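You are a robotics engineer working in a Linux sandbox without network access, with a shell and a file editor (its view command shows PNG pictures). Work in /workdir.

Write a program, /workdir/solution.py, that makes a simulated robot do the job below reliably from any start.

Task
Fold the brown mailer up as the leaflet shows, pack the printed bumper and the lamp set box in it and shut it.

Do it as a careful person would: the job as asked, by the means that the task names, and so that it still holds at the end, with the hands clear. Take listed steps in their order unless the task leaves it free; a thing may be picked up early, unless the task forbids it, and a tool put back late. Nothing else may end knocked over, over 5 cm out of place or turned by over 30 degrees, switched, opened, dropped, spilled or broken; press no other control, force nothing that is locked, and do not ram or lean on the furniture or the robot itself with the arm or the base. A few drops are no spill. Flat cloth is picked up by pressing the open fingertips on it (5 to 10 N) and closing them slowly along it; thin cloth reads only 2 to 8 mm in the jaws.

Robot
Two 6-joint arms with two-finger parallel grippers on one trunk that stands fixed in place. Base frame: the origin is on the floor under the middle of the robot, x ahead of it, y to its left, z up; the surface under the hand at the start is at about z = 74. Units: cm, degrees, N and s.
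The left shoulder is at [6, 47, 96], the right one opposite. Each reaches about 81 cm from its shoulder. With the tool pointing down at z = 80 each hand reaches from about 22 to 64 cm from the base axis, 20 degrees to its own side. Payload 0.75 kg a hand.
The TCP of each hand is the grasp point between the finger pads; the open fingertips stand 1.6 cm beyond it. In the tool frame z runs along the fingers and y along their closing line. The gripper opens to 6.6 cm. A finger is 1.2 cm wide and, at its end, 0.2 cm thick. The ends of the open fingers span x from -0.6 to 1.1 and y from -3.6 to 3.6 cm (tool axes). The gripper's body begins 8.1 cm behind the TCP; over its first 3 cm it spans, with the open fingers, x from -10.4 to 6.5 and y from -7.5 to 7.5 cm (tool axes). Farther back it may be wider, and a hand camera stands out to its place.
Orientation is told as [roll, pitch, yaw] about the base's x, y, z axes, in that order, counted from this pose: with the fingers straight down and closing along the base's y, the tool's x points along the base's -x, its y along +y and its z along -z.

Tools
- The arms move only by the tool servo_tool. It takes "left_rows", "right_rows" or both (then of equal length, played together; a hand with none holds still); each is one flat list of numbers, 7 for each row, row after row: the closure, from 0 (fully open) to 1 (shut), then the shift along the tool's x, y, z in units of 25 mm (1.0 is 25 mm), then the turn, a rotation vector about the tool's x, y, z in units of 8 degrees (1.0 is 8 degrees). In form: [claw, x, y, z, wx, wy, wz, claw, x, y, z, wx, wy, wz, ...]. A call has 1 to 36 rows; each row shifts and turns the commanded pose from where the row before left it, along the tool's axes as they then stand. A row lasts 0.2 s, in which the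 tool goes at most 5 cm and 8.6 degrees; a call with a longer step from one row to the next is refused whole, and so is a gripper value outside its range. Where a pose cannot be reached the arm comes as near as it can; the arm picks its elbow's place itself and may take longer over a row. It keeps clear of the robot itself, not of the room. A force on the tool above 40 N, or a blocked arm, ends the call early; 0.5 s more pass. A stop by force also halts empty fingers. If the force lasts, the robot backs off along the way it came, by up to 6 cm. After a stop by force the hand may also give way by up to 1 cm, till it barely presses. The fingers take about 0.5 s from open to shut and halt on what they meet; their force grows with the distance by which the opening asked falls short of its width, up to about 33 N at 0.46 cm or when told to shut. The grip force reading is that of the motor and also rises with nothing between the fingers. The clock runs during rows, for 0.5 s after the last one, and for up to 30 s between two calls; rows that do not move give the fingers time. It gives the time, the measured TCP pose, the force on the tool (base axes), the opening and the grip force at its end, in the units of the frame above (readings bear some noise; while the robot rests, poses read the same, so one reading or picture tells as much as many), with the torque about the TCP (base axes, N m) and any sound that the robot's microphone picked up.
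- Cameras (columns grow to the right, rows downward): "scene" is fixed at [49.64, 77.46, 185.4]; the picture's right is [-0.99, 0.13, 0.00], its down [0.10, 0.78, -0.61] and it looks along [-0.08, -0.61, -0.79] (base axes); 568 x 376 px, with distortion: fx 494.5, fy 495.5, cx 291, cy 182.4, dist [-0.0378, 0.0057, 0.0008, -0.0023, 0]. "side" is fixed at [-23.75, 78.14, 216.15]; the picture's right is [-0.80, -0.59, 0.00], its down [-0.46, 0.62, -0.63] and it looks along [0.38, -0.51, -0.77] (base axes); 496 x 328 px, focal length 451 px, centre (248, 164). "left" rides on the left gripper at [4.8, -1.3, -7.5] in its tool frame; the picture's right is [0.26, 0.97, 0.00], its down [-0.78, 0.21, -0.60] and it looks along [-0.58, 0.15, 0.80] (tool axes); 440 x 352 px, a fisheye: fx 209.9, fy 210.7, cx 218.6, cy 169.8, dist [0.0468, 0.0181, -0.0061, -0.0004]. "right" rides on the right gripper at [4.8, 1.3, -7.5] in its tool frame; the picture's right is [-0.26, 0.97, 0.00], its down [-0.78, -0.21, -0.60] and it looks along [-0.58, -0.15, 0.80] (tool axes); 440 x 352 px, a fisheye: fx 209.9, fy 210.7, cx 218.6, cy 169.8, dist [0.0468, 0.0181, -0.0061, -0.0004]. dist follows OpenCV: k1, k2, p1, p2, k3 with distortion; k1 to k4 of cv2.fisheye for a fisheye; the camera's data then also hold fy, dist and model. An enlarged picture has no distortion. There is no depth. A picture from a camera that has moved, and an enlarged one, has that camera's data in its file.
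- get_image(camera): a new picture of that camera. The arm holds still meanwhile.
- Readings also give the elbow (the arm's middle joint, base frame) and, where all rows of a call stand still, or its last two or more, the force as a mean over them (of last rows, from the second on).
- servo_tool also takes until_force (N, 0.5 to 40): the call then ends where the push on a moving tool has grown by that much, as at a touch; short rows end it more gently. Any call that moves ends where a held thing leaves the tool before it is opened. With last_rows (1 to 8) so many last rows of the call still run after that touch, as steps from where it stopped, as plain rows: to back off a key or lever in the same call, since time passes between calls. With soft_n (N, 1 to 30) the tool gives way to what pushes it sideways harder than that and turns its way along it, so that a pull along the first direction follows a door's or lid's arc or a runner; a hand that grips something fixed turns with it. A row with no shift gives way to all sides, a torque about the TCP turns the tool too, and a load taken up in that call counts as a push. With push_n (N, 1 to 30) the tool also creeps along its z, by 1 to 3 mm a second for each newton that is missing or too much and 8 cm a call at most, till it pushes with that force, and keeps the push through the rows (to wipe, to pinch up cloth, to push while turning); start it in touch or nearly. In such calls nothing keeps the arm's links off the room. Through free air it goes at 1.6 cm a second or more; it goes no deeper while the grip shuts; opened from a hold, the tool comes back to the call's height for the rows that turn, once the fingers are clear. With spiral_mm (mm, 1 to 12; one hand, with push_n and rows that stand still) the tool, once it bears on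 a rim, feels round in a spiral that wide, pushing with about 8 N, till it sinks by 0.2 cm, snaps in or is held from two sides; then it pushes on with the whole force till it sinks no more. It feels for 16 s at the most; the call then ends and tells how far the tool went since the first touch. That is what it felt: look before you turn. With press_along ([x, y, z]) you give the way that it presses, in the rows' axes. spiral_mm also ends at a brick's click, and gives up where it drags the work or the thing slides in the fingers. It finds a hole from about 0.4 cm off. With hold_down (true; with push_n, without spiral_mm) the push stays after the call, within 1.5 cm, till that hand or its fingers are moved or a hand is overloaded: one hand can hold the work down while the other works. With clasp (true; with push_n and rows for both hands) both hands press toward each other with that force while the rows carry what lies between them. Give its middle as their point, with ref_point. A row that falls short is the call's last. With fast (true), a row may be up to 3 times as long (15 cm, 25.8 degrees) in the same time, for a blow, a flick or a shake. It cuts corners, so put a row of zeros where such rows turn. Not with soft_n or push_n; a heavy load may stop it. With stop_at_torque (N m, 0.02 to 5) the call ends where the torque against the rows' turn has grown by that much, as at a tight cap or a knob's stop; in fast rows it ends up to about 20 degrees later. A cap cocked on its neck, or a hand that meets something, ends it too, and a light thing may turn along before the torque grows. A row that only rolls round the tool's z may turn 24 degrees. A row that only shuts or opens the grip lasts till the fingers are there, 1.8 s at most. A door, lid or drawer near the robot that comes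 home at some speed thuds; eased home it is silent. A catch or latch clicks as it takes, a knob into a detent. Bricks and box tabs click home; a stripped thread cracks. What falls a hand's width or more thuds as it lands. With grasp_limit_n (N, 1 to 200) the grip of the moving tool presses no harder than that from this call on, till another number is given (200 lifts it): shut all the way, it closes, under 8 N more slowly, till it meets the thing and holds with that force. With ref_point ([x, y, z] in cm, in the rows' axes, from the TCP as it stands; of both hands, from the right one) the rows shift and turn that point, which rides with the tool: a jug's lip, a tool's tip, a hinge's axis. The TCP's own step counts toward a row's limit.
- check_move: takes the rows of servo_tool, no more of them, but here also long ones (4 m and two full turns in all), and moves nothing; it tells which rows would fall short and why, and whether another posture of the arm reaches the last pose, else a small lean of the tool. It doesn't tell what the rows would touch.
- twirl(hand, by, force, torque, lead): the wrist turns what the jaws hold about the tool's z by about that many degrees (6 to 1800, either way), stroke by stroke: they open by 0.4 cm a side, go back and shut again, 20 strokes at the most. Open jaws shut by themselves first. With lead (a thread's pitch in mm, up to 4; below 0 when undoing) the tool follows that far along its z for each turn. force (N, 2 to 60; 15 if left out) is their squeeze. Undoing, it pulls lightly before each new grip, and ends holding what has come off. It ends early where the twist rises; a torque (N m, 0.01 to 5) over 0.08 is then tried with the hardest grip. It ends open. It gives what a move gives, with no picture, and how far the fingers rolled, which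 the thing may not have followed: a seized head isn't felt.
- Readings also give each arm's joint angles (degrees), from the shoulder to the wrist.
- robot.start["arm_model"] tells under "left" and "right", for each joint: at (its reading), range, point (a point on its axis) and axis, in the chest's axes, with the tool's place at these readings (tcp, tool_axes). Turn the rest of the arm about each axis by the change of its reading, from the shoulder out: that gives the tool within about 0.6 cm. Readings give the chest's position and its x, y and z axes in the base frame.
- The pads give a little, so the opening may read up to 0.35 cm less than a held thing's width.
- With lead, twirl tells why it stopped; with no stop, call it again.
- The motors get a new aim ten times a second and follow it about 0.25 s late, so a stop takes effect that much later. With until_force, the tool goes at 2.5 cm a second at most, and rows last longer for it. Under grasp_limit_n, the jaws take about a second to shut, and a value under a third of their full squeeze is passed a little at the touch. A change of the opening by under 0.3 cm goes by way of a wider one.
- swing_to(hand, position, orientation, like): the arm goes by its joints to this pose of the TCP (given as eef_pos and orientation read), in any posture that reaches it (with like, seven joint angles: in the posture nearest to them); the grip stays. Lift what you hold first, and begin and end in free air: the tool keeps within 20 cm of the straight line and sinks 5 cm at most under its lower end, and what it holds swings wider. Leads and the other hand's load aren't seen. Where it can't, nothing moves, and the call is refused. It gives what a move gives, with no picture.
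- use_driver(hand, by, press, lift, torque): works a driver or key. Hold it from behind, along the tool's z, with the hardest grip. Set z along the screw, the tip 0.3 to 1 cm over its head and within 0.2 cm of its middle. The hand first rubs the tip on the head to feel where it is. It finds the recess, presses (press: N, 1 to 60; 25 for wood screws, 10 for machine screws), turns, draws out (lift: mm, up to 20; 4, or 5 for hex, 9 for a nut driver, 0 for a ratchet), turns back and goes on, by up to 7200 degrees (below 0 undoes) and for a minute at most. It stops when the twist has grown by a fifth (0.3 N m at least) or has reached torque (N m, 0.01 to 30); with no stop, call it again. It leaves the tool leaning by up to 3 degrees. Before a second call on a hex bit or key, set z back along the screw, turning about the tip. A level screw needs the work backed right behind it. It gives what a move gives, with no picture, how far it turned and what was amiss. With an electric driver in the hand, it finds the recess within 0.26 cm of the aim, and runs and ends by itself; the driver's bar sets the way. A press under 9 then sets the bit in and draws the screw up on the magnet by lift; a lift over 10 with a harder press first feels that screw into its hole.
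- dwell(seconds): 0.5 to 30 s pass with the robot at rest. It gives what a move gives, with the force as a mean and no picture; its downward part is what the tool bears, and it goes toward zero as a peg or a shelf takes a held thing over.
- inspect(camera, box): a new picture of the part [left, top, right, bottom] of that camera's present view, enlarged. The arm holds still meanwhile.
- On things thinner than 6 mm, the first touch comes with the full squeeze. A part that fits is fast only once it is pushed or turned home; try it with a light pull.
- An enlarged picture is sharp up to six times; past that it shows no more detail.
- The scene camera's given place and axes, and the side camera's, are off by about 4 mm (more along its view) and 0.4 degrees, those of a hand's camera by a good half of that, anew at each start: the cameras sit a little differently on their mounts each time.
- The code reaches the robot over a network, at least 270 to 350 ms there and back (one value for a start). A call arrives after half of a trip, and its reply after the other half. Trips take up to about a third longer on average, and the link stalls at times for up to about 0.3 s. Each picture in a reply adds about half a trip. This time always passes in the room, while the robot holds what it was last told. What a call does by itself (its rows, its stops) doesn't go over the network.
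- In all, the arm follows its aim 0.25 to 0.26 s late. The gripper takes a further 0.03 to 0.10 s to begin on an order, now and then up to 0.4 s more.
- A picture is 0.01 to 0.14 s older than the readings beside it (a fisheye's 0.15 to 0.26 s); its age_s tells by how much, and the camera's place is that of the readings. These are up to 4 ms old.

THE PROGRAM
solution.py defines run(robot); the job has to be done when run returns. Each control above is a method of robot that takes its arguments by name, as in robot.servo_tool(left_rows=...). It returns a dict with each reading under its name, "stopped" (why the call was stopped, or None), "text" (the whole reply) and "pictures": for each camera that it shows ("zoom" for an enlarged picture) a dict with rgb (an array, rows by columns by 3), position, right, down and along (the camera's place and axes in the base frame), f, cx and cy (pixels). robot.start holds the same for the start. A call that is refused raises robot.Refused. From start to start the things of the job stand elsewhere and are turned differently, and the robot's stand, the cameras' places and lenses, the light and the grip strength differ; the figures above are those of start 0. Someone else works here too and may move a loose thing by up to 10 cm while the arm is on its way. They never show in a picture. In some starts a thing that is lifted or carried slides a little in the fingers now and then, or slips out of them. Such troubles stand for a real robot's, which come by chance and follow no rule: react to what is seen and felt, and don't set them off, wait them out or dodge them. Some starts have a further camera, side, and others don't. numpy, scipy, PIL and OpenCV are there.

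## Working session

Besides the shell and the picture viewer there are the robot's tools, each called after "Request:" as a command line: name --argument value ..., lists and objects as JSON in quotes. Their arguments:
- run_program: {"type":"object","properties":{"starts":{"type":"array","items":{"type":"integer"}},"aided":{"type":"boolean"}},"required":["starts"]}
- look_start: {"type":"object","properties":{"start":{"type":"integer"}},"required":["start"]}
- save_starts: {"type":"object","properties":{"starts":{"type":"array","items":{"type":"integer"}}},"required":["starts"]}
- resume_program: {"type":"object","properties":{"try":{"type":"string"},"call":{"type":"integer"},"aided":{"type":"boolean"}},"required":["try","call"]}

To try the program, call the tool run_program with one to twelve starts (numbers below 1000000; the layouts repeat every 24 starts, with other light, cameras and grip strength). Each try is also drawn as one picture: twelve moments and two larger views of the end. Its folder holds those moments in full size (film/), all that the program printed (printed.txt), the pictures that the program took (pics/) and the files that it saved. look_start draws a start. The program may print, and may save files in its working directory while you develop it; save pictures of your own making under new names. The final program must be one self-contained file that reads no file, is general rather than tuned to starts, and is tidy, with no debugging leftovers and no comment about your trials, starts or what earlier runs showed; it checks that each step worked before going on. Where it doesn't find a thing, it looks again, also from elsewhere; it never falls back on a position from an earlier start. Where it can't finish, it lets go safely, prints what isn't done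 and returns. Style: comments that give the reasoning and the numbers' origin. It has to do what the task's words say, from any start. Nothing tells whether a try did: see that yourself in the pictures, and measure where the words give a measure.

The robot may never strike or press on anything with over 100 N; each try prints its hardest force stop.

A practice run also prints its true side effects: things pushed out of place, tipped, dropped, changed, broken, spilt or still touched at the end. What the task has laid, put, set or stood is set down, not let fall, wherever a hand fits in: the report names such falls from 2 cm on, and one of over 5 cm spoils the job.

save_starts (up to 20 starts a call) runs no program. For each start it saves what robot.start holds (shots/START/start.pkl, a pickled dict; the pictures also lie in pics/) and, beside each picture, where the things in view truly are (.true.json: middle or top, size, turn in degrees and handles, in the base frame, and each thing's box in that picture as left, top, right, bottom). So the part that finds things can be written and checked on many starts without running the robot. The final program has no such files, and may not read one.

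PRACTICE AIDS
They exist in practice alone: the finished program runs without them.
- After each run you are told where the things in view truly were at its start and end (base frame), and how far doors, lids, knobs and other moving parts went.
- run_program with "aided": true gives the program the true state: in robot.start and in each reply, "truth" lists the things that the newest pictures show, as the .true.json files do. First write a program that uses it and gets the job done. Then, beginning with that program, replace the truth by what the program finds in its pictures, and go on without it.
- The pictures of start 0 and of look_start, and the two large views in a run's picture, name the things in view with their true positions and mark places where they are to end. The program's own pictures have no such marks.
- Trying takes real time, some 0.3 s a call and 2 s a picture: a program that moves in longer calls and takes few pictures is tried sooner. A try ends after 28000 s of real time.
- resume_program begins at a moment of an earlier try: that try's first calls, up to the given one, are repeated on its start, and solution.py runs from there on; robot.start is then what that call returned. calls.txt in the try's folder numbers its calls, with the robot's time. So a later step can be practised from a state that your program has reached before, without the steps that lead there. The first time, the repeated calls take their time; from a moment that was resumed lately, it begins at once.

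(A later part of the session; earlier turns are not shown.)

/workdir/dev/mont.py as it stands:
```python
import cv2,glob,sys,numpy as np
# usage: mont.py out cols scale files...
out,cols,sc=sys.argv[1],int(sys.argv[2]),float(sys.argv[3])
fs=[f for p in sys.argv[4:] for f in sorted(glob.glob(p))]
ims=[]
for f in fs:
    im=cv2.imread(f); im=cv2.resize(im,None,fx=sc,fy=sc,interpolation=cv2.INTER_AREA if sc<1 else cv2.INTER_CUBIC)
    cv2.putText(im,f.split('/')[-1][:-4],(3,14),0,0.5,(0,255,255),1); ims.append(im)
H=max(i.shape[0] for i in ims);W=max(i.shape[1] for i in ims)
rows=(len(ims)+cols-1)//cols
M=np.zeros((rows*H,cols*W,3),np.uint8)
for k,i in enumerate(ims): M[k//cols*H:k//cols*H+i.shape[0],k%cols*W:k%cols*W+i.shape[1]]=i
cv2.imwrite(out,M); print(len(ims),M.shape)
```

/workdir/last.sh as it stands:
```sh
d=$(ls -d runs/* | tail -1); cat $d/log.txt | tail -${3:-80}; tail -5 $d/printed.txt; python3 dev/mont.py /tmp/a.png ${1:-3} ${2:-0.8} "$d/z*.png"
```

```bash
cd /workdir; sh last.sh 5 0.7; ls runs/00*/pics | head -40
```

```text
1  |l [-7.92, 11.0, 9.03] e[0.28, 0.0, 1.03] 1.5d F[1, -2, -7] w6.6 |box [0.0, 0.0] 0 t0 Lbe1.0 Lfe35 Rfe34
2  |l [-7.89, 10.99, 9.07] e[0.31, -0.01, 1.07] 1.6d F[3, -2, -8] w6.6 |box [0.0, 0.0] 0 t0 Lbe1.0 Lfe35 Rfe34
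3 push |l [-7.85, 10.97, 9.15] e[0.35, -0.03, 1.15] 1.6d F[2, -3, -7] w6.6 |box [0.2, 0.6] -1 t0 Lbe1.0 Lfe35 Rfe34
4  |l [-7.98, 11.21, 1.31] e[0.22, -0.02, 0.65] 1.2d F[0, -2, 5] w6.6 |box [0.1, 0.0] 0 t0 Lbe1.0 Lfe35 Rfe34
6 to100 |l [-7.83, 4.99, 3.82] e[0.37, 0.19, 0.74] 1.0d F[-8, 12, 3] w6.6 |box [0.1, 0.1] 0 t0 Lbe1.0 Lfe89 Rfe34
7 back |l [-7.92, 11.0, 2.03] e[0.28, -0.23, 0.87] 1.3d F[10, -9, -7] w6.6 |box [0.1, 0.1] 0 t0 Lbe1.0 Lfe44 Rfe34
8 to100 |l [-7.91, 4.93, 3.88] e[0.29, 0.12, 0.8] 1.1d F[-8, 12, 3] w6.6 |box [0.1, 0.1] 0 t0 Lbe1.0 Lfe92 Rfe34
9 back |l [-8.0, 10.99, 2.05] e[0.2, -0.24, 0.89] 1.5d F[10, -10, -7] w6.6 |box [0.1, 0.1] 0 t0 Lbe1.0 Lfe47 Rfe34
10 to100 |l [-7.91, 4.87, 3.93] e[0.29, 0.06, 0.85] 1.1d F[-9, 10, 4] w6.6 |box [0.2, 0.2] 0 t0 Lfe94 Rfe34
10 dwell10 |l [-7.87, 4.74, 3.91] e[0.33, -0.07, 0.83] 1.2d F[-4, 7, 4] w6.6 |box [0.2, 0.2] 0 t0 Lfe98 Rfe34
11 back |l [-8.02, 11.22, 2.08] e[0.18, -0.01, 0.93] 1.4d F[10, -9, -8] w6.6 |box [0.2, 0.3] 0 t0 Lfe56 Rfe34
12 to100 |l [-7.97, 4.98, 3.92] e[0.23, 0.17, 0.84] 0.8d F[-8, 12, 3] w6.6 |box [0.2, 0.3] 0 t0 Lfe94 Rfe34
12 dwell30 |l [-7.96, 4.8, 3.8] e[0.24, -0.01, 0.72] 0.8d F[-1, 3, 3] w6.6 |box [0.2, 0.4] 0 t0 Lfe99 Rfe34
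13 back |l [-7.96, 11.26, 2.09] e[0.24, 0.02, 0.94] 1.4d F[9, -9, -8] w6.6 |box [0.2, 0.4] 0 t0 Lfe58 Rfe34
14 to100 |l [-8.01, 4.95, 3.89] e[0.19, 0.14, 0.81] 0.9d F[-9, 12, 2] w6.6 |box [0.2, 0.4] 0 t0 Lfe97 Rfe34
14 dwell30 |l [-7.93, 4.77, 3.77] e[0.27, -0.04, 0.69] 0.9d F[-1, 3, 3] w6.6 |box [0.2, 0.5] 1 t0 Lfe102 Rfe34
15 back |l [-8.03, 11.11, 1.94] e[0.17, -0.12, 0.78] 1.4d F[9, -10, -6] w6.6 |box [0.2, 0.5] 1 t0 Lfe60 Rfe34
16 to130 |l [-7.97, 3.41, 3.27] e[0.23, 0.18, 0.84] 0.9d F[-9, 11, 3] w6.6 |box [0.2, 0.5] 1 t0 Lfe129 Rfe34
17 back |l [-8.02, 11.15, 2.13] e[0.18, -0.08, 0.97] 1.2d F[9, -9, -7] w6.6 |box [0.3, 0.6] 1 t0 Lfe67 Rfe34
18 to130 |l [-7.95, 3.39, 3.28] e[0.25, 0.17, 0.85] 1.0d F[-8, 11, 4] w6.6 |box [0.3, 0.6] 1 t0 Lfe130 Rfe34
18 dwell30 |l [-7.95, 3.21, 3.14] e[0.25, -0.02, 0.71] 0.9d F[-1, 2, 3] w6.6 |box [0.3, 0.6] 1 t0 Lfe134 Rfe34
19 back |l [-7.98, 11.11, 1.91] e[0.22, -0.13, 0.75] 1.1d F[9, -10, -7] w6.6 |box [0.3, 0.6] 1 t0 Lfe80 Rfe34
20 to170 |l [-7.84, 2.02, 1.39] e[0.36, 0.02, 0.86] 1.2d F[-8, 11, 6] w6.6 |box [0.3, 0.7] 1 t0 Lfe172 Rfe34
21 back |l [-7.94, 11.19, 2.09] e[0.26, -0.04, 0.93] 1.5d F[10, -8, -6] w6.6 |box [0.3, 0.7] 1 t0 Lfe91 Rfe34
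22 to178 |l [-7.82, 1.91, 1.36] e[0.38, -0.03, 1.29] 1.3d F[-11, 16, 11] w6.6 |box [0.3, 0.7] 1 t0 Lfe172 Rfe34
23 back |l [-8.07, 10.97, 2.24] e[0.13, -0.26, 1.09] 1.3d F[11, -9, -6] w6.6 |box [0.3, 0.7] 1 t0 Lfe96 Rfe34
24 to178 |l [-7.86, 1.91, 1.36] e[0.34, -0.03, 1.29] 1.2d F[-12, 17, 11] w6.6 |box [0.3, 0.7] 1 t0 Lfe172 Rfe34
24 dwell20 |l [-7.79, 1.88, 1.34] e[0.41, -0.06, 1.27] 1.2d F[-6, 10, 13] w6.6 |box [0.3, 0.7] 1 t0 Lfe172 Rfe34
25 back |l [-8.01, 11.04, 2.25] e[0.19, -0.19, 1.09] 1.3d F[10, -9, -7] w6.6 |box [0.3, 0.7] 1 t0 Lfe99 Rfe34
2 (246, 1540, 3)
runs/003_start7/pics:
000_left.json
000_left.png
000_right.json
000_right.png
000_scene.json
000_scene.png
000_side.json
000_side.png
001_zoom.json
001_zoom.png
002_zoom.json
002_zoom.png
003_zoom.json
003_zoom.png
004_zoom.json
004_zoom.png
005_zoom.json
005_zoom.png
006_zoom.json
006_zoom.png
007_zoom.json
007_zoom.png
008_zoom.json
008_zoom.png

runs/004_start13/pics:
000_left.json
000_left.png
000_right.json
000_right.png
000_scene.json
000_scene.png
000_side.json
000_side.png
009_zoom.json
009_zoom.png
010_zoom.json
010_zoom.png
012_zoom.json
```

```bash
cd /workdir; ls; cat dev/lib.py
```

```text
dev
last.sh
mk.sh
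pics
runs
shots
solution.py
start0
import numpy as np, cv2, pickle, time
from scipy.spatial.transform import Rotation as Rot
R0=np.diag([-1.,1,-1]); TIP=np.array([0.25,0,1.6]); ZT=74.0
def ori(o): return Rot.from_euler('xyz',o,degrees=True).as_matrix()@R0
def rz(a): return Rot.from_euler('z',a,degrees=True).as_matrix()
def unit(v): v=np.asarray(v,float); return v/np.linalg.norm(v)
def aim(lx,ly,yaz):
    """tool leaning: body displaced toward +X by lx deg and +Y by ly deg; closing line y toward azimuth yaz"""
    z=-unit([np.tan(np.radians(lx)),np.tan(np.radians(ly)),1])
    h=np.array([np.cos(np.radians(yaz)),np.sin(np.radians(yaz)),0])
    xh=np.cross(h,[0,0,-1.])
    y=unit(np.cross(z,xh)); return np.c_[np.cross(y,z),y,z]
PLAY=np.array([0.22,1.15,0.5,0.3,0.35,0.3])
SHORT={'front wall':'F','back wall':'B','lid':'lid','tuck flap':'tuck'}
for s_ in('left','right'):
    for a_,b_ in(('front ear','fe'),('back ear','be'),('outer wall','o'),('wall top','t'),('inner wall','i'),('lid wing','w')): SHORT[s_+' '+a_]=s_[0].upper()+b_
class Bot:
    def __init__(s,robot,state=None):
        s.r=robot; s.last=robot.start; s.log=open('log.txt','a'); s.ang={}; s.n=0
        s.cmd={h:s.read(h) for h in('left','right')}; s.claw={h:1-robot.start[h+'_width']/6.6 for h in s.cmd}
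        s.claw={h:float(np.clip(c,0,1)) for h,c in s.claw.items()}
        s.real=dict(s.cmd); s.fr={h:np.zeros(6) for h in s.cmd}; s.comp=True
        s.cams={k:v for k,v in robot.start.get('pictures',{}).items()}
        s.o=np.array([35,0,ZT]); s.a=0; s.truth(robot.start); s.lax=False; s.show=None
    def P(s,*a): print(*a,file=s.log,flush=True)
    def truth(s,r):
        tr=r.get('truth',[])
        if isinstance(tr,dict): tr=tr['things']
        s.things={t['name']:t for t in tr}
        for t in tr:
            n=t['name'].replace('brown mailer ','')
            if n in SHORT: s.ang[SHORT[n]]=round(t['now'],1) if abs(t['now'])<10 else round(t['now'])
            if t['name']=='brown mailer': s.true=(np.array(t['centre']),t['yaw']+90,t['tilt'])
    def sync(s): s.o=np.r_[s.true[0][:2],ZT]; s.a=s.true[1]
    def read(s,h):
        R=ori(s.last[h+'_orientation']); return np.array(s.last[h+'_eef_pos'])+R@TIP,R
    def W(s,p): return s.o+rz(s.a)@np.asarray(p,float)
    def B(s,p): return rz(-s.a)@(np.asarray(p,float)-s.o)
    def move(s,v=10,w=35,tag='',world=False,**k):
        """left=/right=[(tip,R or None,claw or None),...] in box frame"""
        paths={h:k.pop(h) for h in('left','right') if h in k}
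        n=max(len(p) for p in paths.values()); seq={h:[] for h in paths}; cur={h:(*s.cmd[h],s.claw[h]) for h in paths}
        for i in range(n):
            tg={};m=1
            for h,p in paths.items():
                q=list(p[min(i,len(p)-1)])+[None,None]; c=cur[h]
                tg[h]=(c[0] if q[0] is None else np.asarray(q[0],float) if world else s.W(q[0]),c[1] if q[1] is None else q[1] if world else rz(s.a)@q[1],c[2] if q[2] is None else q[2])
                m=max(m,np.linalg.norm(tg[h][0]-c[0])/(v*0.2),np.degrees(Rot.from_matrix(c[1].T@tg[h][1]).magnitude())/(w*0.2),abs(tg[h][2]-c[2])*2.5)
            m=int(np.ceil(m-1e-6))
            for h in paths:
                c,t=cur[h],tg[h]; rv=Rot.from_matrix(c[1].T@t[1]).as_rotvec()
                for j in range(1,m+1): seq[h].append((c[0]+(t[0]-c[0])*j/m,c[1]@Rot.from_rotvec(rv*j/m).as_matrix(),c[2]+(t[2]-c[2])*j/m))
                cur[h]=t
        N=len(next(iter(seq.values())))
        for h in paths:
            Q=[ik(h,p,R) for p,R,c in seq[h]]; q=np.array([x[0] for x in Q]); d=max(x[1] for x in Q)
            if d>60 or abs(q[:,5]).max()>168 or abs(q[:,3]).max()>168 or q[:,1].max()>68 or q[:,4].min()<4 or q[:,4].max()>124: s.P('   WARN',tag,h,round(d,1),q.min(0).round(),q.max(0).round())
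        out={h:[] for h in paths}; qp={h:ik(h,*s.cmd[h])[0] for h in paths}; prev=dict(s.real)
        for i in range(N):
            nx={}; m=1
            for h in paths:
                p,R,c=seq[h][i]; q=ik(h,p,R)[0]
                s.fr[h]=np.clip(s.fr[h]+(q-qp[h])/0.08,-1,1); qp[h]=q
                nx[h]=fk(h,q+s.fr[h]*PLAY+[0,-0.2,0,0,0,0]) if s.comp else (p,R)
                m=max(m,np.linalg.norm(nx[h][0]-prev[h][0])/4.6,np.degrees(Rot.from_matrix(prev[h][1].T@nx[h][1]).magnitude())/8.4)
            m=int(np.ceil(m))
            for h in paths:
                c,t=prev[h],nx[h]; rv=Rot.from_matrix(c[1].T@t[1]).as_rotvec()
                for j in range(1,m+1): out[h].append((c[0]+(t[0]-c[0])*j/m,c[1]@Rot.from_rotvec(rv*j/m).as_matrix(),seq[h][i]))
                prev[h]=t
        N=len(next(iter(out.values())))
        for a in range(0,N,36):
            args={}
            for h in paths:
                p,R=s.real[h]; rows=[]
                for pn,Rn,d in out[h][a:a+36]:
                    rows+=[d[2],*(R.T@((pn-Rn@TIP)-(p-R@TIP))/2.5),*(np.degrees(Rot.from_matrix(R.T@Rn).as_rotvec())/8)]; p,R=pn,Rn
                args[h+'_rows']=[float(x) for x in rows]; s.real[h]=(p,R); s.cmd[h]=d[:2]; s.claw[h]=d[2]
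            r=s.r.servo_tool(**args,**k); s.last=r; s.n+=1; s.truth(r)
            s.status(tag,s.show or paths)
            with open('J.pkl','ab') as f_:
                for h in paths: pickle.dump((s.n,tag,h,ik(h,*s.real[h])[0],ik(h,*s.read(h))[0],r[h+'_contact_force'],r[h+'_torque']),f_)
            if r['stopped'] or 'short' in r['text']:
                s.P('   STOP',r['stopped'],[l for l in r['text'].split('\n') if 'short' in l])
                if not r['stopped'] and not s.lax: raise SystemExit
                if 1:
                    for h in s.cmd: s.real[h]=s.cmd[h]=s.read(h); s.fr[h]*=0
                    break
        return r
    def push(s,h,dirn,n,rows=8,tag='push',**k):
        pa=s.real[h][1].T@rz(s.a)@unit(dirn)
        r=s.r.servo_tool(**{h+'_rows':[s.claw[h],0,0,0,0,0,0]*rows},push_n=n,press_along=[float(x) for x in pa],**k); s.last=r; s.n+=1; s.truth(r); s.status(tag,s.show or [h])
        if r['stopped']: s.P('   STOP',r['stopped'])
        return r
    def along(s,h,dirn): return [float(x) for x in s.real[h][1].T@rz(s.a)@unit(dirn)]
    def check(s,h,wps):
        p,R=s.real[h]; rows=[]
        for pn,Rn in wps:
            rows+=[s.claw[h],*(R.T@((pn-Rn@TIP)-(p-R@TIP))/2.5),*(np.degrees(Rot.from_matrix(R.T@Rn).as_rotvec())/8)]; p,R=np.asarray(pn,float),Rn
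        return s.r.check_move(**{h+'_rows':[float(x) for x in rows]})['text']
    def status(s,tag,hands):
        r=s.last; t=f"{s.n} {tag}"
        for h in hands:
            p,R=s.read(h)
            t+=f" |{h[0]} {np.round(s.B(p),2).tolist()} e{np.round(rz(-s.a)@(p-s.cmd[h][0]),2).tolist()} {np.degrees(Rot.from_matrix(R.T@s.cmd[h][1]).magnitude()):.1f}d F{np.round(rz(-s.a)@r[h+'_contact_force']).astype(int).tolist()} w{r[h+'_width']:.1f}"
        if hasattr(s,'true'): t+=f" |box {np.round(s.B(s.true[0]),1)[:2].tolist()} {s.true[1]-s.a:.0f} t{s.true[2]} "+' '.join(f'{k}{v}' for k,v in sorted(s.ang.items()) if abs(v)>0.9)
        for l in r['text'].split('\n'):
            if 'sound' in l or 'click' in l: t+=' ['+l+']'
        s.P(t)
    def zoom(s,cam,p,half,name=None):
        c=s.cams[cam];d=s.W(p)-c['position'];z=d@c['along']
        u=c['cx']+c['f']*(d@c['right'])/z;v=c['cy']+c['f']*(d@c['down'])/z;w=half*c['f']/z
        H,Wd=c['rgb'].shape[:2]
        r=s.r.inspect(camera=cam,box=[int(max(0,u-1.5*w)),int(max(0,v-w)),int(min(Wd,u+1.5*w)),int(min(H,v+w))]); s.n+=1; s.truth(r)
        cv2.imwrite(f'z{s.n:03d}{name or ""}.png',r['pictures']['zoom']['rgb'][:,:,::-1]); return r['pictures']['zoom']
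    def hz(s,h,p,half=40):
        sg=SIDE[h]; cr,cd,ca=[np.array(v) for v in([0.26*sg,0.97,0],[-0.78,0.21*sg,-0.6],[-0.58,0.15*sg,0.8])]
        d=np.array(p)-[4.8,-1.3*sg,-7.5]; x,y,z=d@cr,d@cd,d@ca; r=np.hypot(x,y); t=np.arctan2(r,z); t*=1+0.047*t*t
        u,v=219+210*t*x/r,170+210*t*y/r
        r=s.r.inspect(camera=h,box=[int(u-half*1.25),int(v-half),int(u+half*1.25),int(v+half)]); s.n+=1; s.truth(r)
        cv2.imwrite(f'z{s.n:03d}.png',r['pictures']['zoom']['rgb'][:,:,::-1]); return r['pictures']['zoom']
    def pic(s,cam,name=None):
        r=s.r.get_image(camera=cam); s.n+=1; s.truth(r); im=r['pictures'][cam]
        cv2.imwrite(f'z{s.n:03d}{name or ""}.png',im['rgb'][:,:,::-1]); return im
```

```bash
cd /workdir; cat dev/kin.py; cat mk.sh last.sh; cat dev/e1.py; cat dev/e2.py; cat dev/mont.py
```

```text
SIDE={'left':1,'right':-1}
def ik(h,tip,R):
    """joint angles q1,q2,q4,q5,q6,q7 and wrist distance"""
    sg=SIDE[h]; w=tip-R@TIP-19.97*R[:,2]-np.array([6,47*sg,96.])
    az=np.arctan2(w[1],w[0]); d=np.linalg.norm(w); L1,L2=30.59,30.0
    el=np.arctan2(np.hypot(w[0],w[1]),w[2]); dd=min(d,L1+L2-1e-3)
    up=el-np.arccos((L1**2+dd**2-L2**2)/(2*L1*dd)); fo=el+np.arccos((L2**2+dd**2-L1**2)/(2*L2*dd))
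    F=Rot.from_euler('ZY',[az,fo]).as_matrix(); q=Rot.from_matrix(F.T@R).as_euler('ZYZ',degrees=True)
    q2=np.degrees(up)-11.31
    return np.array([-sg*np.degrees(az),q2,np.degrees(fo)-q2,-sg*q[0],q[1],-sg*q[2]]),d
def links(h,tip,R):
    q,d=ik(h,tip,R); sg=SIDE[h]; S=np.array([6,47*sg,96.]); az=np.radians(-sg*q[0]); up=np.radians(q[1]+11.31)
    return S,S+30.59*np.array([np.sin(up)*np.cos(az),np.sin(up)*np.sin(az),np.cos(up)]),tip-R@TIP-19.97*R[:,2]
def fk(h,q):
    sg=SIDE[h]; az,up,fo=np.radians([-sg*q[0],q[1]+11.31,q[1]+q[2]])
    r=30.59*np.sin(up)+30*np.sin(fo); w=np.array([6+r*np.cos(az),47*sg+r*np.sin(az),96+30.59*np.cos(up)+30*np.cos(fo)])
    R=Rot.from_euler('ZY',[az,fo]).as_matrix()@Rot.from_euler('ZYZ',[-sg*q[3],q[4],-sg*q[5]],degrees=True).as_matrix()
    return w+19.97*R[:,2]+R@TIP,R
cat dev/lib.py dev/kin.py "$@" > solution.py
d=$(ls -d runs/* | tail -1); cat $d/log.txt | tail -${3:-80}; tail -5 $d/printed.txt; python3 dev/mont.py /tmp/a.png ${1:-3} ${2:-0.8} "$d/z*.png"
def run(robot):
    b=Bot(robot); b.sync(); b.show=['left','right']
    X=-8.2
    def both(Y,z,tag,v=3,lean=8,**k):
        a={}
        for h,s in SIDE.items():
            R=aim(0,lean*s,90); a[h]=[(np.array((X,Y*s,z))-3.3*s*R[:,1],R,0)]
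        b.move(v=v,tag=tag,**a,**k)
    both(20,12,'app',20)
    both(14,8,'app',20)
    both(14,1.2,'down',8)
    both(14,0.1,'touch',1.5)
    b.pic('left'); b.pic('right')
    both(12.8,0.15,'push',2)
    both(11.4,0.15,'push',2)
    for f,d in((15,1.5),(30,1.3),(45,1.0),(60,0.6)):
        f=np.radians(f)
        both(8.5+4.5*np.cos(f)-d,0.2+4.5*np.sin(f),f'lift{np.degrees(f):.0f}',4)
    b.pic('left'); b.pic('right')
    for Y,z in((10,3.4),(14,3.4),(14,0.8),(11,2),(8.7,2.6),(14,2.6),(14,1),(11,2),(7.5,2.6),(14,2.6)):
        both(Y,z,f'fold{Y}')
    r=robot.dwell(seconds=30); b.truth(r); b.status('dwell',[])
    b.zoom('scene',(-8,0,0),14)
def run(robot):
    b=Bot(robot); b.sync(); b.show=['left']
    X=-8.2
    R=aim(0,8,90)
    def L(Y,z): return (np.array((X,Y,z-0.8))-3.3*R[:,1],R,0)
    b.move(left=[((X,11,8),)],right=[((X,-11,8),),((X+4,-7,8),aim(0,-30,0),1),((X+4,-7,1.5),)],v=10)
    b.move(right=[((X+4,-7,0.6),)],v=2)
    b.push('right',(0,0,-1),15,8,hold_down=True); b.sync()
    b.move(left=[L(14.5,6),L(14.5,1)],v=8)
    b.pic('left')
    for m,t in((100,0),(100,0),(100,10),(100,30),(100,30),(130,0),(130,30),(170,0),(178,0),(178,20)):
        def arc(f,r=3.3): f=np.radians(f); return L(8.5+r*np.cos(f)+0.15*np.sin(f),0.15+r*np.sin(f)-0.15*np.cos(f))
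        P=[L(11.5,1.7),L(10.5,2.6)]+[arc(f) for f in range(70,m,10)]+([arc(m)] if m>60 else [])
        b.move(left=P,v=8,tag=f'to{m}')
        if t: r=robot.dwell(seconds=t); b.truth(r); b.last=r; b.status(f'dwell{t}',['left'])
        b.move(left=P[::-1]+[L(14.5,1.5)],v=10,tag='back')
    b.pic('left')
import cv2,glob,sys,numpy as np
# usage: mont.py out cols scale files...
out,cols,sc=sys.argv[1],int(sys.argv[2]),float(sys.argv[3])
fs=[f for p in sys.argv[4:] for f in sorted(glob.glob(p))]
ims=[]
for f in fs:
    im=cv2.imread(f); im=cv2.resize(im,None,fx=sc,fy=sc,interpolation=cv2.INTER_AREA if sc<1 else cv2.INTER_CUBIC)
    cv2.putText(im,f.split('/')[-1][:-4],(3,14),0,0.5,(0,255,255),1); ims.append(im)
H=max(i.shape[0] for i in ims);W=max(i.shape[1] for i in ims)
rows=(len(ims)+cols-1)//cols
M=np.zeros((rows*H,cols*W,3),np.uint8)
for k,i in enumerate(ims): M[k//cols*H:k//cols*H+i.shape[0],k%cols*W:k%cols*W+i.shape[1]]=i
cv2.imwrite(out,M); print(len(ims),M.shape)
```

View /workdir/start0/pics/000_scene.png

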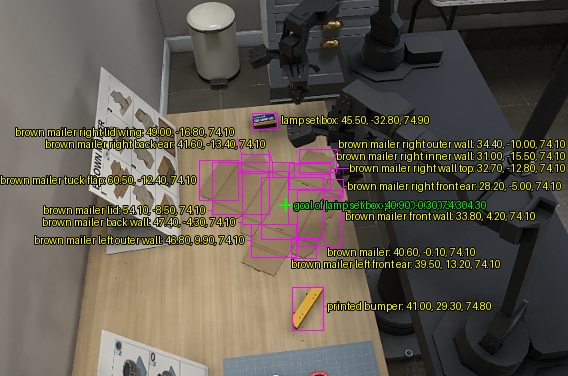

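```bash
cd /workdir; ls runs/003_start7/pics runs/004_start13/pics; ls shots/6 shots/6/pics; python3 -c "
import json;d=json.load(open([f for f in __import__('glob').glob('shots/6/pics/*scene*.true.json')][0]))
for t in d['things']: print(t)
"
```

```text
runs/003_start7/pics:
000_left.json
000_left.png
000_right.json
000_right.png
000_scene.json
000_scene.png
000_side.json
000_side.png
001_zoom.json
001_zoom.png
002_zoom.json
002_zoom.png
003_zoom.json
003_zoom.png
004_zoom.json
004_zoom.png
005_zoom.json
005_zoom.png
006_zoom.json
006_zoom.png
007_zoom.json
007_zoom.png
008_zoom.json
008_zoom.png

runs/004_start13/pics:
000_left.json
000_left.png
000_right.json
000_right.png
000_scene.json
000_scene.png
000_side.json
000_side.png
009_zoom.json
009_zoom.png
010_zoom.json
010_zoom.png
012_zoom.json
012_zoom.png
014_zoom.json
014_zoom.png
016_zoom.json
016_zoom.png
018_zoom.json
018_zoom.png
020_zoom.json
020_zoom.png
021_zoom.json
021_zoom.png
shots/6:
pics
start.pkl

shots/6/pics:
000_left.json
000_left.png
000_left.true.json
000_right.json
000_right.png
000_right.true.json
000_scene.json
000_scene.png
000_scene.true.json
000_side.json
000_side.png
000_side.true.json
{'name': 'brown mailer', 'centre': [37.9, 1.3, 74.1], 'size': [17.6, 10.3, 0.3], 'yaw': -96.0, 'tilt': 0, 'foot_top_z': [74.0, 74.3], 'box': [279, 184, 353, 252]}
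{'name': 'printed bumper', 'centre': [34.1, 37.4, 74.8], 'size': [11.6, 2.4, 1.7], 'yaw': 142.0, 'tilt': 0, 'foot_top_z': [74.0, 75.7], 'box': [206, 132, 248, 143]}
{'name': 'brown mailer inside', 'top': [38.3, 1.2, 74.3], 'size': [13.2, 7.6], 'yaw': -96.0}
{'name': 'lamp set box', 'centre': [33.4, -26.6, 74.9], 'size': [7.0, 4.2, 1.8], 'yaw': -78.0, 'tilt': 0, 'foot_top_z': [74.0, 75.8]}
{'name': 'brown mailer right wall top', 'centre': [36.3, -13.6, 74.1], 'moves': 'turns', 'axis': [-0.99, 0.1, 0.0], 'pivot': [36.4, -13.3, 74.1], 'now': -0.0, 'shut_open': [90.0, 0.0]}
{'name': 'brown mailer right outer wall', 'centre': [36.7, -10.4, 74.1], 'moves': 'turns', 'axis': [-0.99, 0.1, 0.0], 'pivot': [37.0, -7.5, 74.1], 'now': -0.0, 'shut_open': [90.0, 0.0], 'box': [316, 234, 350, 271]}
{'name': 'brown mailer right inner wall', 'centre': [36.0, -16.7, 74.1], 'handles': [[35.8, -18.8, 74.1]], 'moves': 'turns', 'axis': [-0.99, 0.1, 0.0], 'pivot': [36.3, -13.9, 74.1], 'now': -0.0, 'shut_open': [90.0, 0.0]}
{'name': 'brown mailer right front ear', 'centre': [28.9, -8.6, 74.1], 'handles': [[29.1, -10.3, 74.1]], 'moves': 'turns', 'axis': [-0.99, 0.1, 0.0], 'pivot': [28.9, -6.3, 74.1], 'now': -0.0, 'shut_open': [90.0, 0.0], 'box': [295, 251, 325, 275]}
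{'name': 'brown mailer left front ear', 'centre': [31.1, 12.8, 74.1], 'handles': [[31.7, 14.4, 74.1]], 'moves': 'turns', 'axis': [0.99, -0.1, 0.0], 'pivot': [30.7, 10.6, 74.1], 'now': -0.0, 'shut_open': [90.0, 0.0], 'box': [257, 188, 278, 209]}
{'name': 'brown mailer left wall top', 'centre': [39.4, 16.2, 74.1], 'moves': 'turns', 'axis': [0.99, -0.1, 0.0], 'pivot': [39.4, 15.8, 74.1], 'now': -0.0, 'shut_open': [90.0, 0.0], 'box': [268, 168, 301, 183]}
{'name': 'brown mailer left outer wall', 'centre': [39.1, 13.0, 74.1], 'moves': 'turns', 'axis': [0.99, -0.1, 0.0], 'pivot': [38.8, 10.1, 74.1], 'now': -0.0, 'shut_open': [90.0, 0.0], 'box': [268, 169, 314, 199]}
{'name': 'brown mailer left inner wall', 'centre': [39.7, 19.3, 74.1], 'handles': [[40.0, 21.4, 74.1]], 'moves': 'turns', 'axis': [0.99, -0.1, 0.0], 'pivot': [39.5, 16.5, 74.1], 'now': -0.0, 'shut_open': [90.0, 0.0], 'box': [260, 155, 299, 182]}
{'name': 'brown mailer right back ear', 'centre': [44.6, -10.2, 74.1], 'handles': [[44.1, -11.9, 74.1]], 'moves': 'turns', 'axis': [-0.99, 0.1, 0.0], 'pivot': [45.1, -8.0, 74.1], 'now': 0.0, 'shut_open': [90.0, 0.0]}
{'name': 'brown mailer front wall', 'centre': [29.9, 2.1, 74.1], 'moves': 'turns', 'axis': [0.1, 0.99, 0.0], 'pivot': [32.8, 1.8, 74.1], 'now': 0.0, 'shut_open': [90.0, 0.0], 'box': [260, 200, 316, 262]}
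{'name': 'brown mailer left back ear', 'centre': [46.9, 11.2, 74.1], 'handles': [[46.6, 12.9, 74.1]], 'moves': 'turns', 'axis': [0.99, -0.1, 0.0], 'pivot': [46.8, 8.9, 74.1], 'now': 0.0, 'shut_open': [90.0, 0.0], 'box': [307, 167, 330, 184]}
{'name': 'brown mailer back wall', 'centre': [45.9, 0.5, 74.1], 'moves': 'turns', 'axis': [-0.1, -0.99, 0.0], 'pivot': [43.0, 0.8, 74.1], 'now': -0.0, 'shut_open': [90.0, 0.0], 'box': [315, 177, 358, 232]}
```

```bash
cd /workdir; python3 dev/mont.py /tmp/a.png 3 0.9 "runs/003_start7/pics/00[1-8]_zoom.png"; python3 dev/mont.py /tmp/b.png 3 0.9 "runs/004_start13/pics/0*_zoom.png"
```

```text
8 (1017, 1533, 3)
8 (1017, 1533, 3)
```

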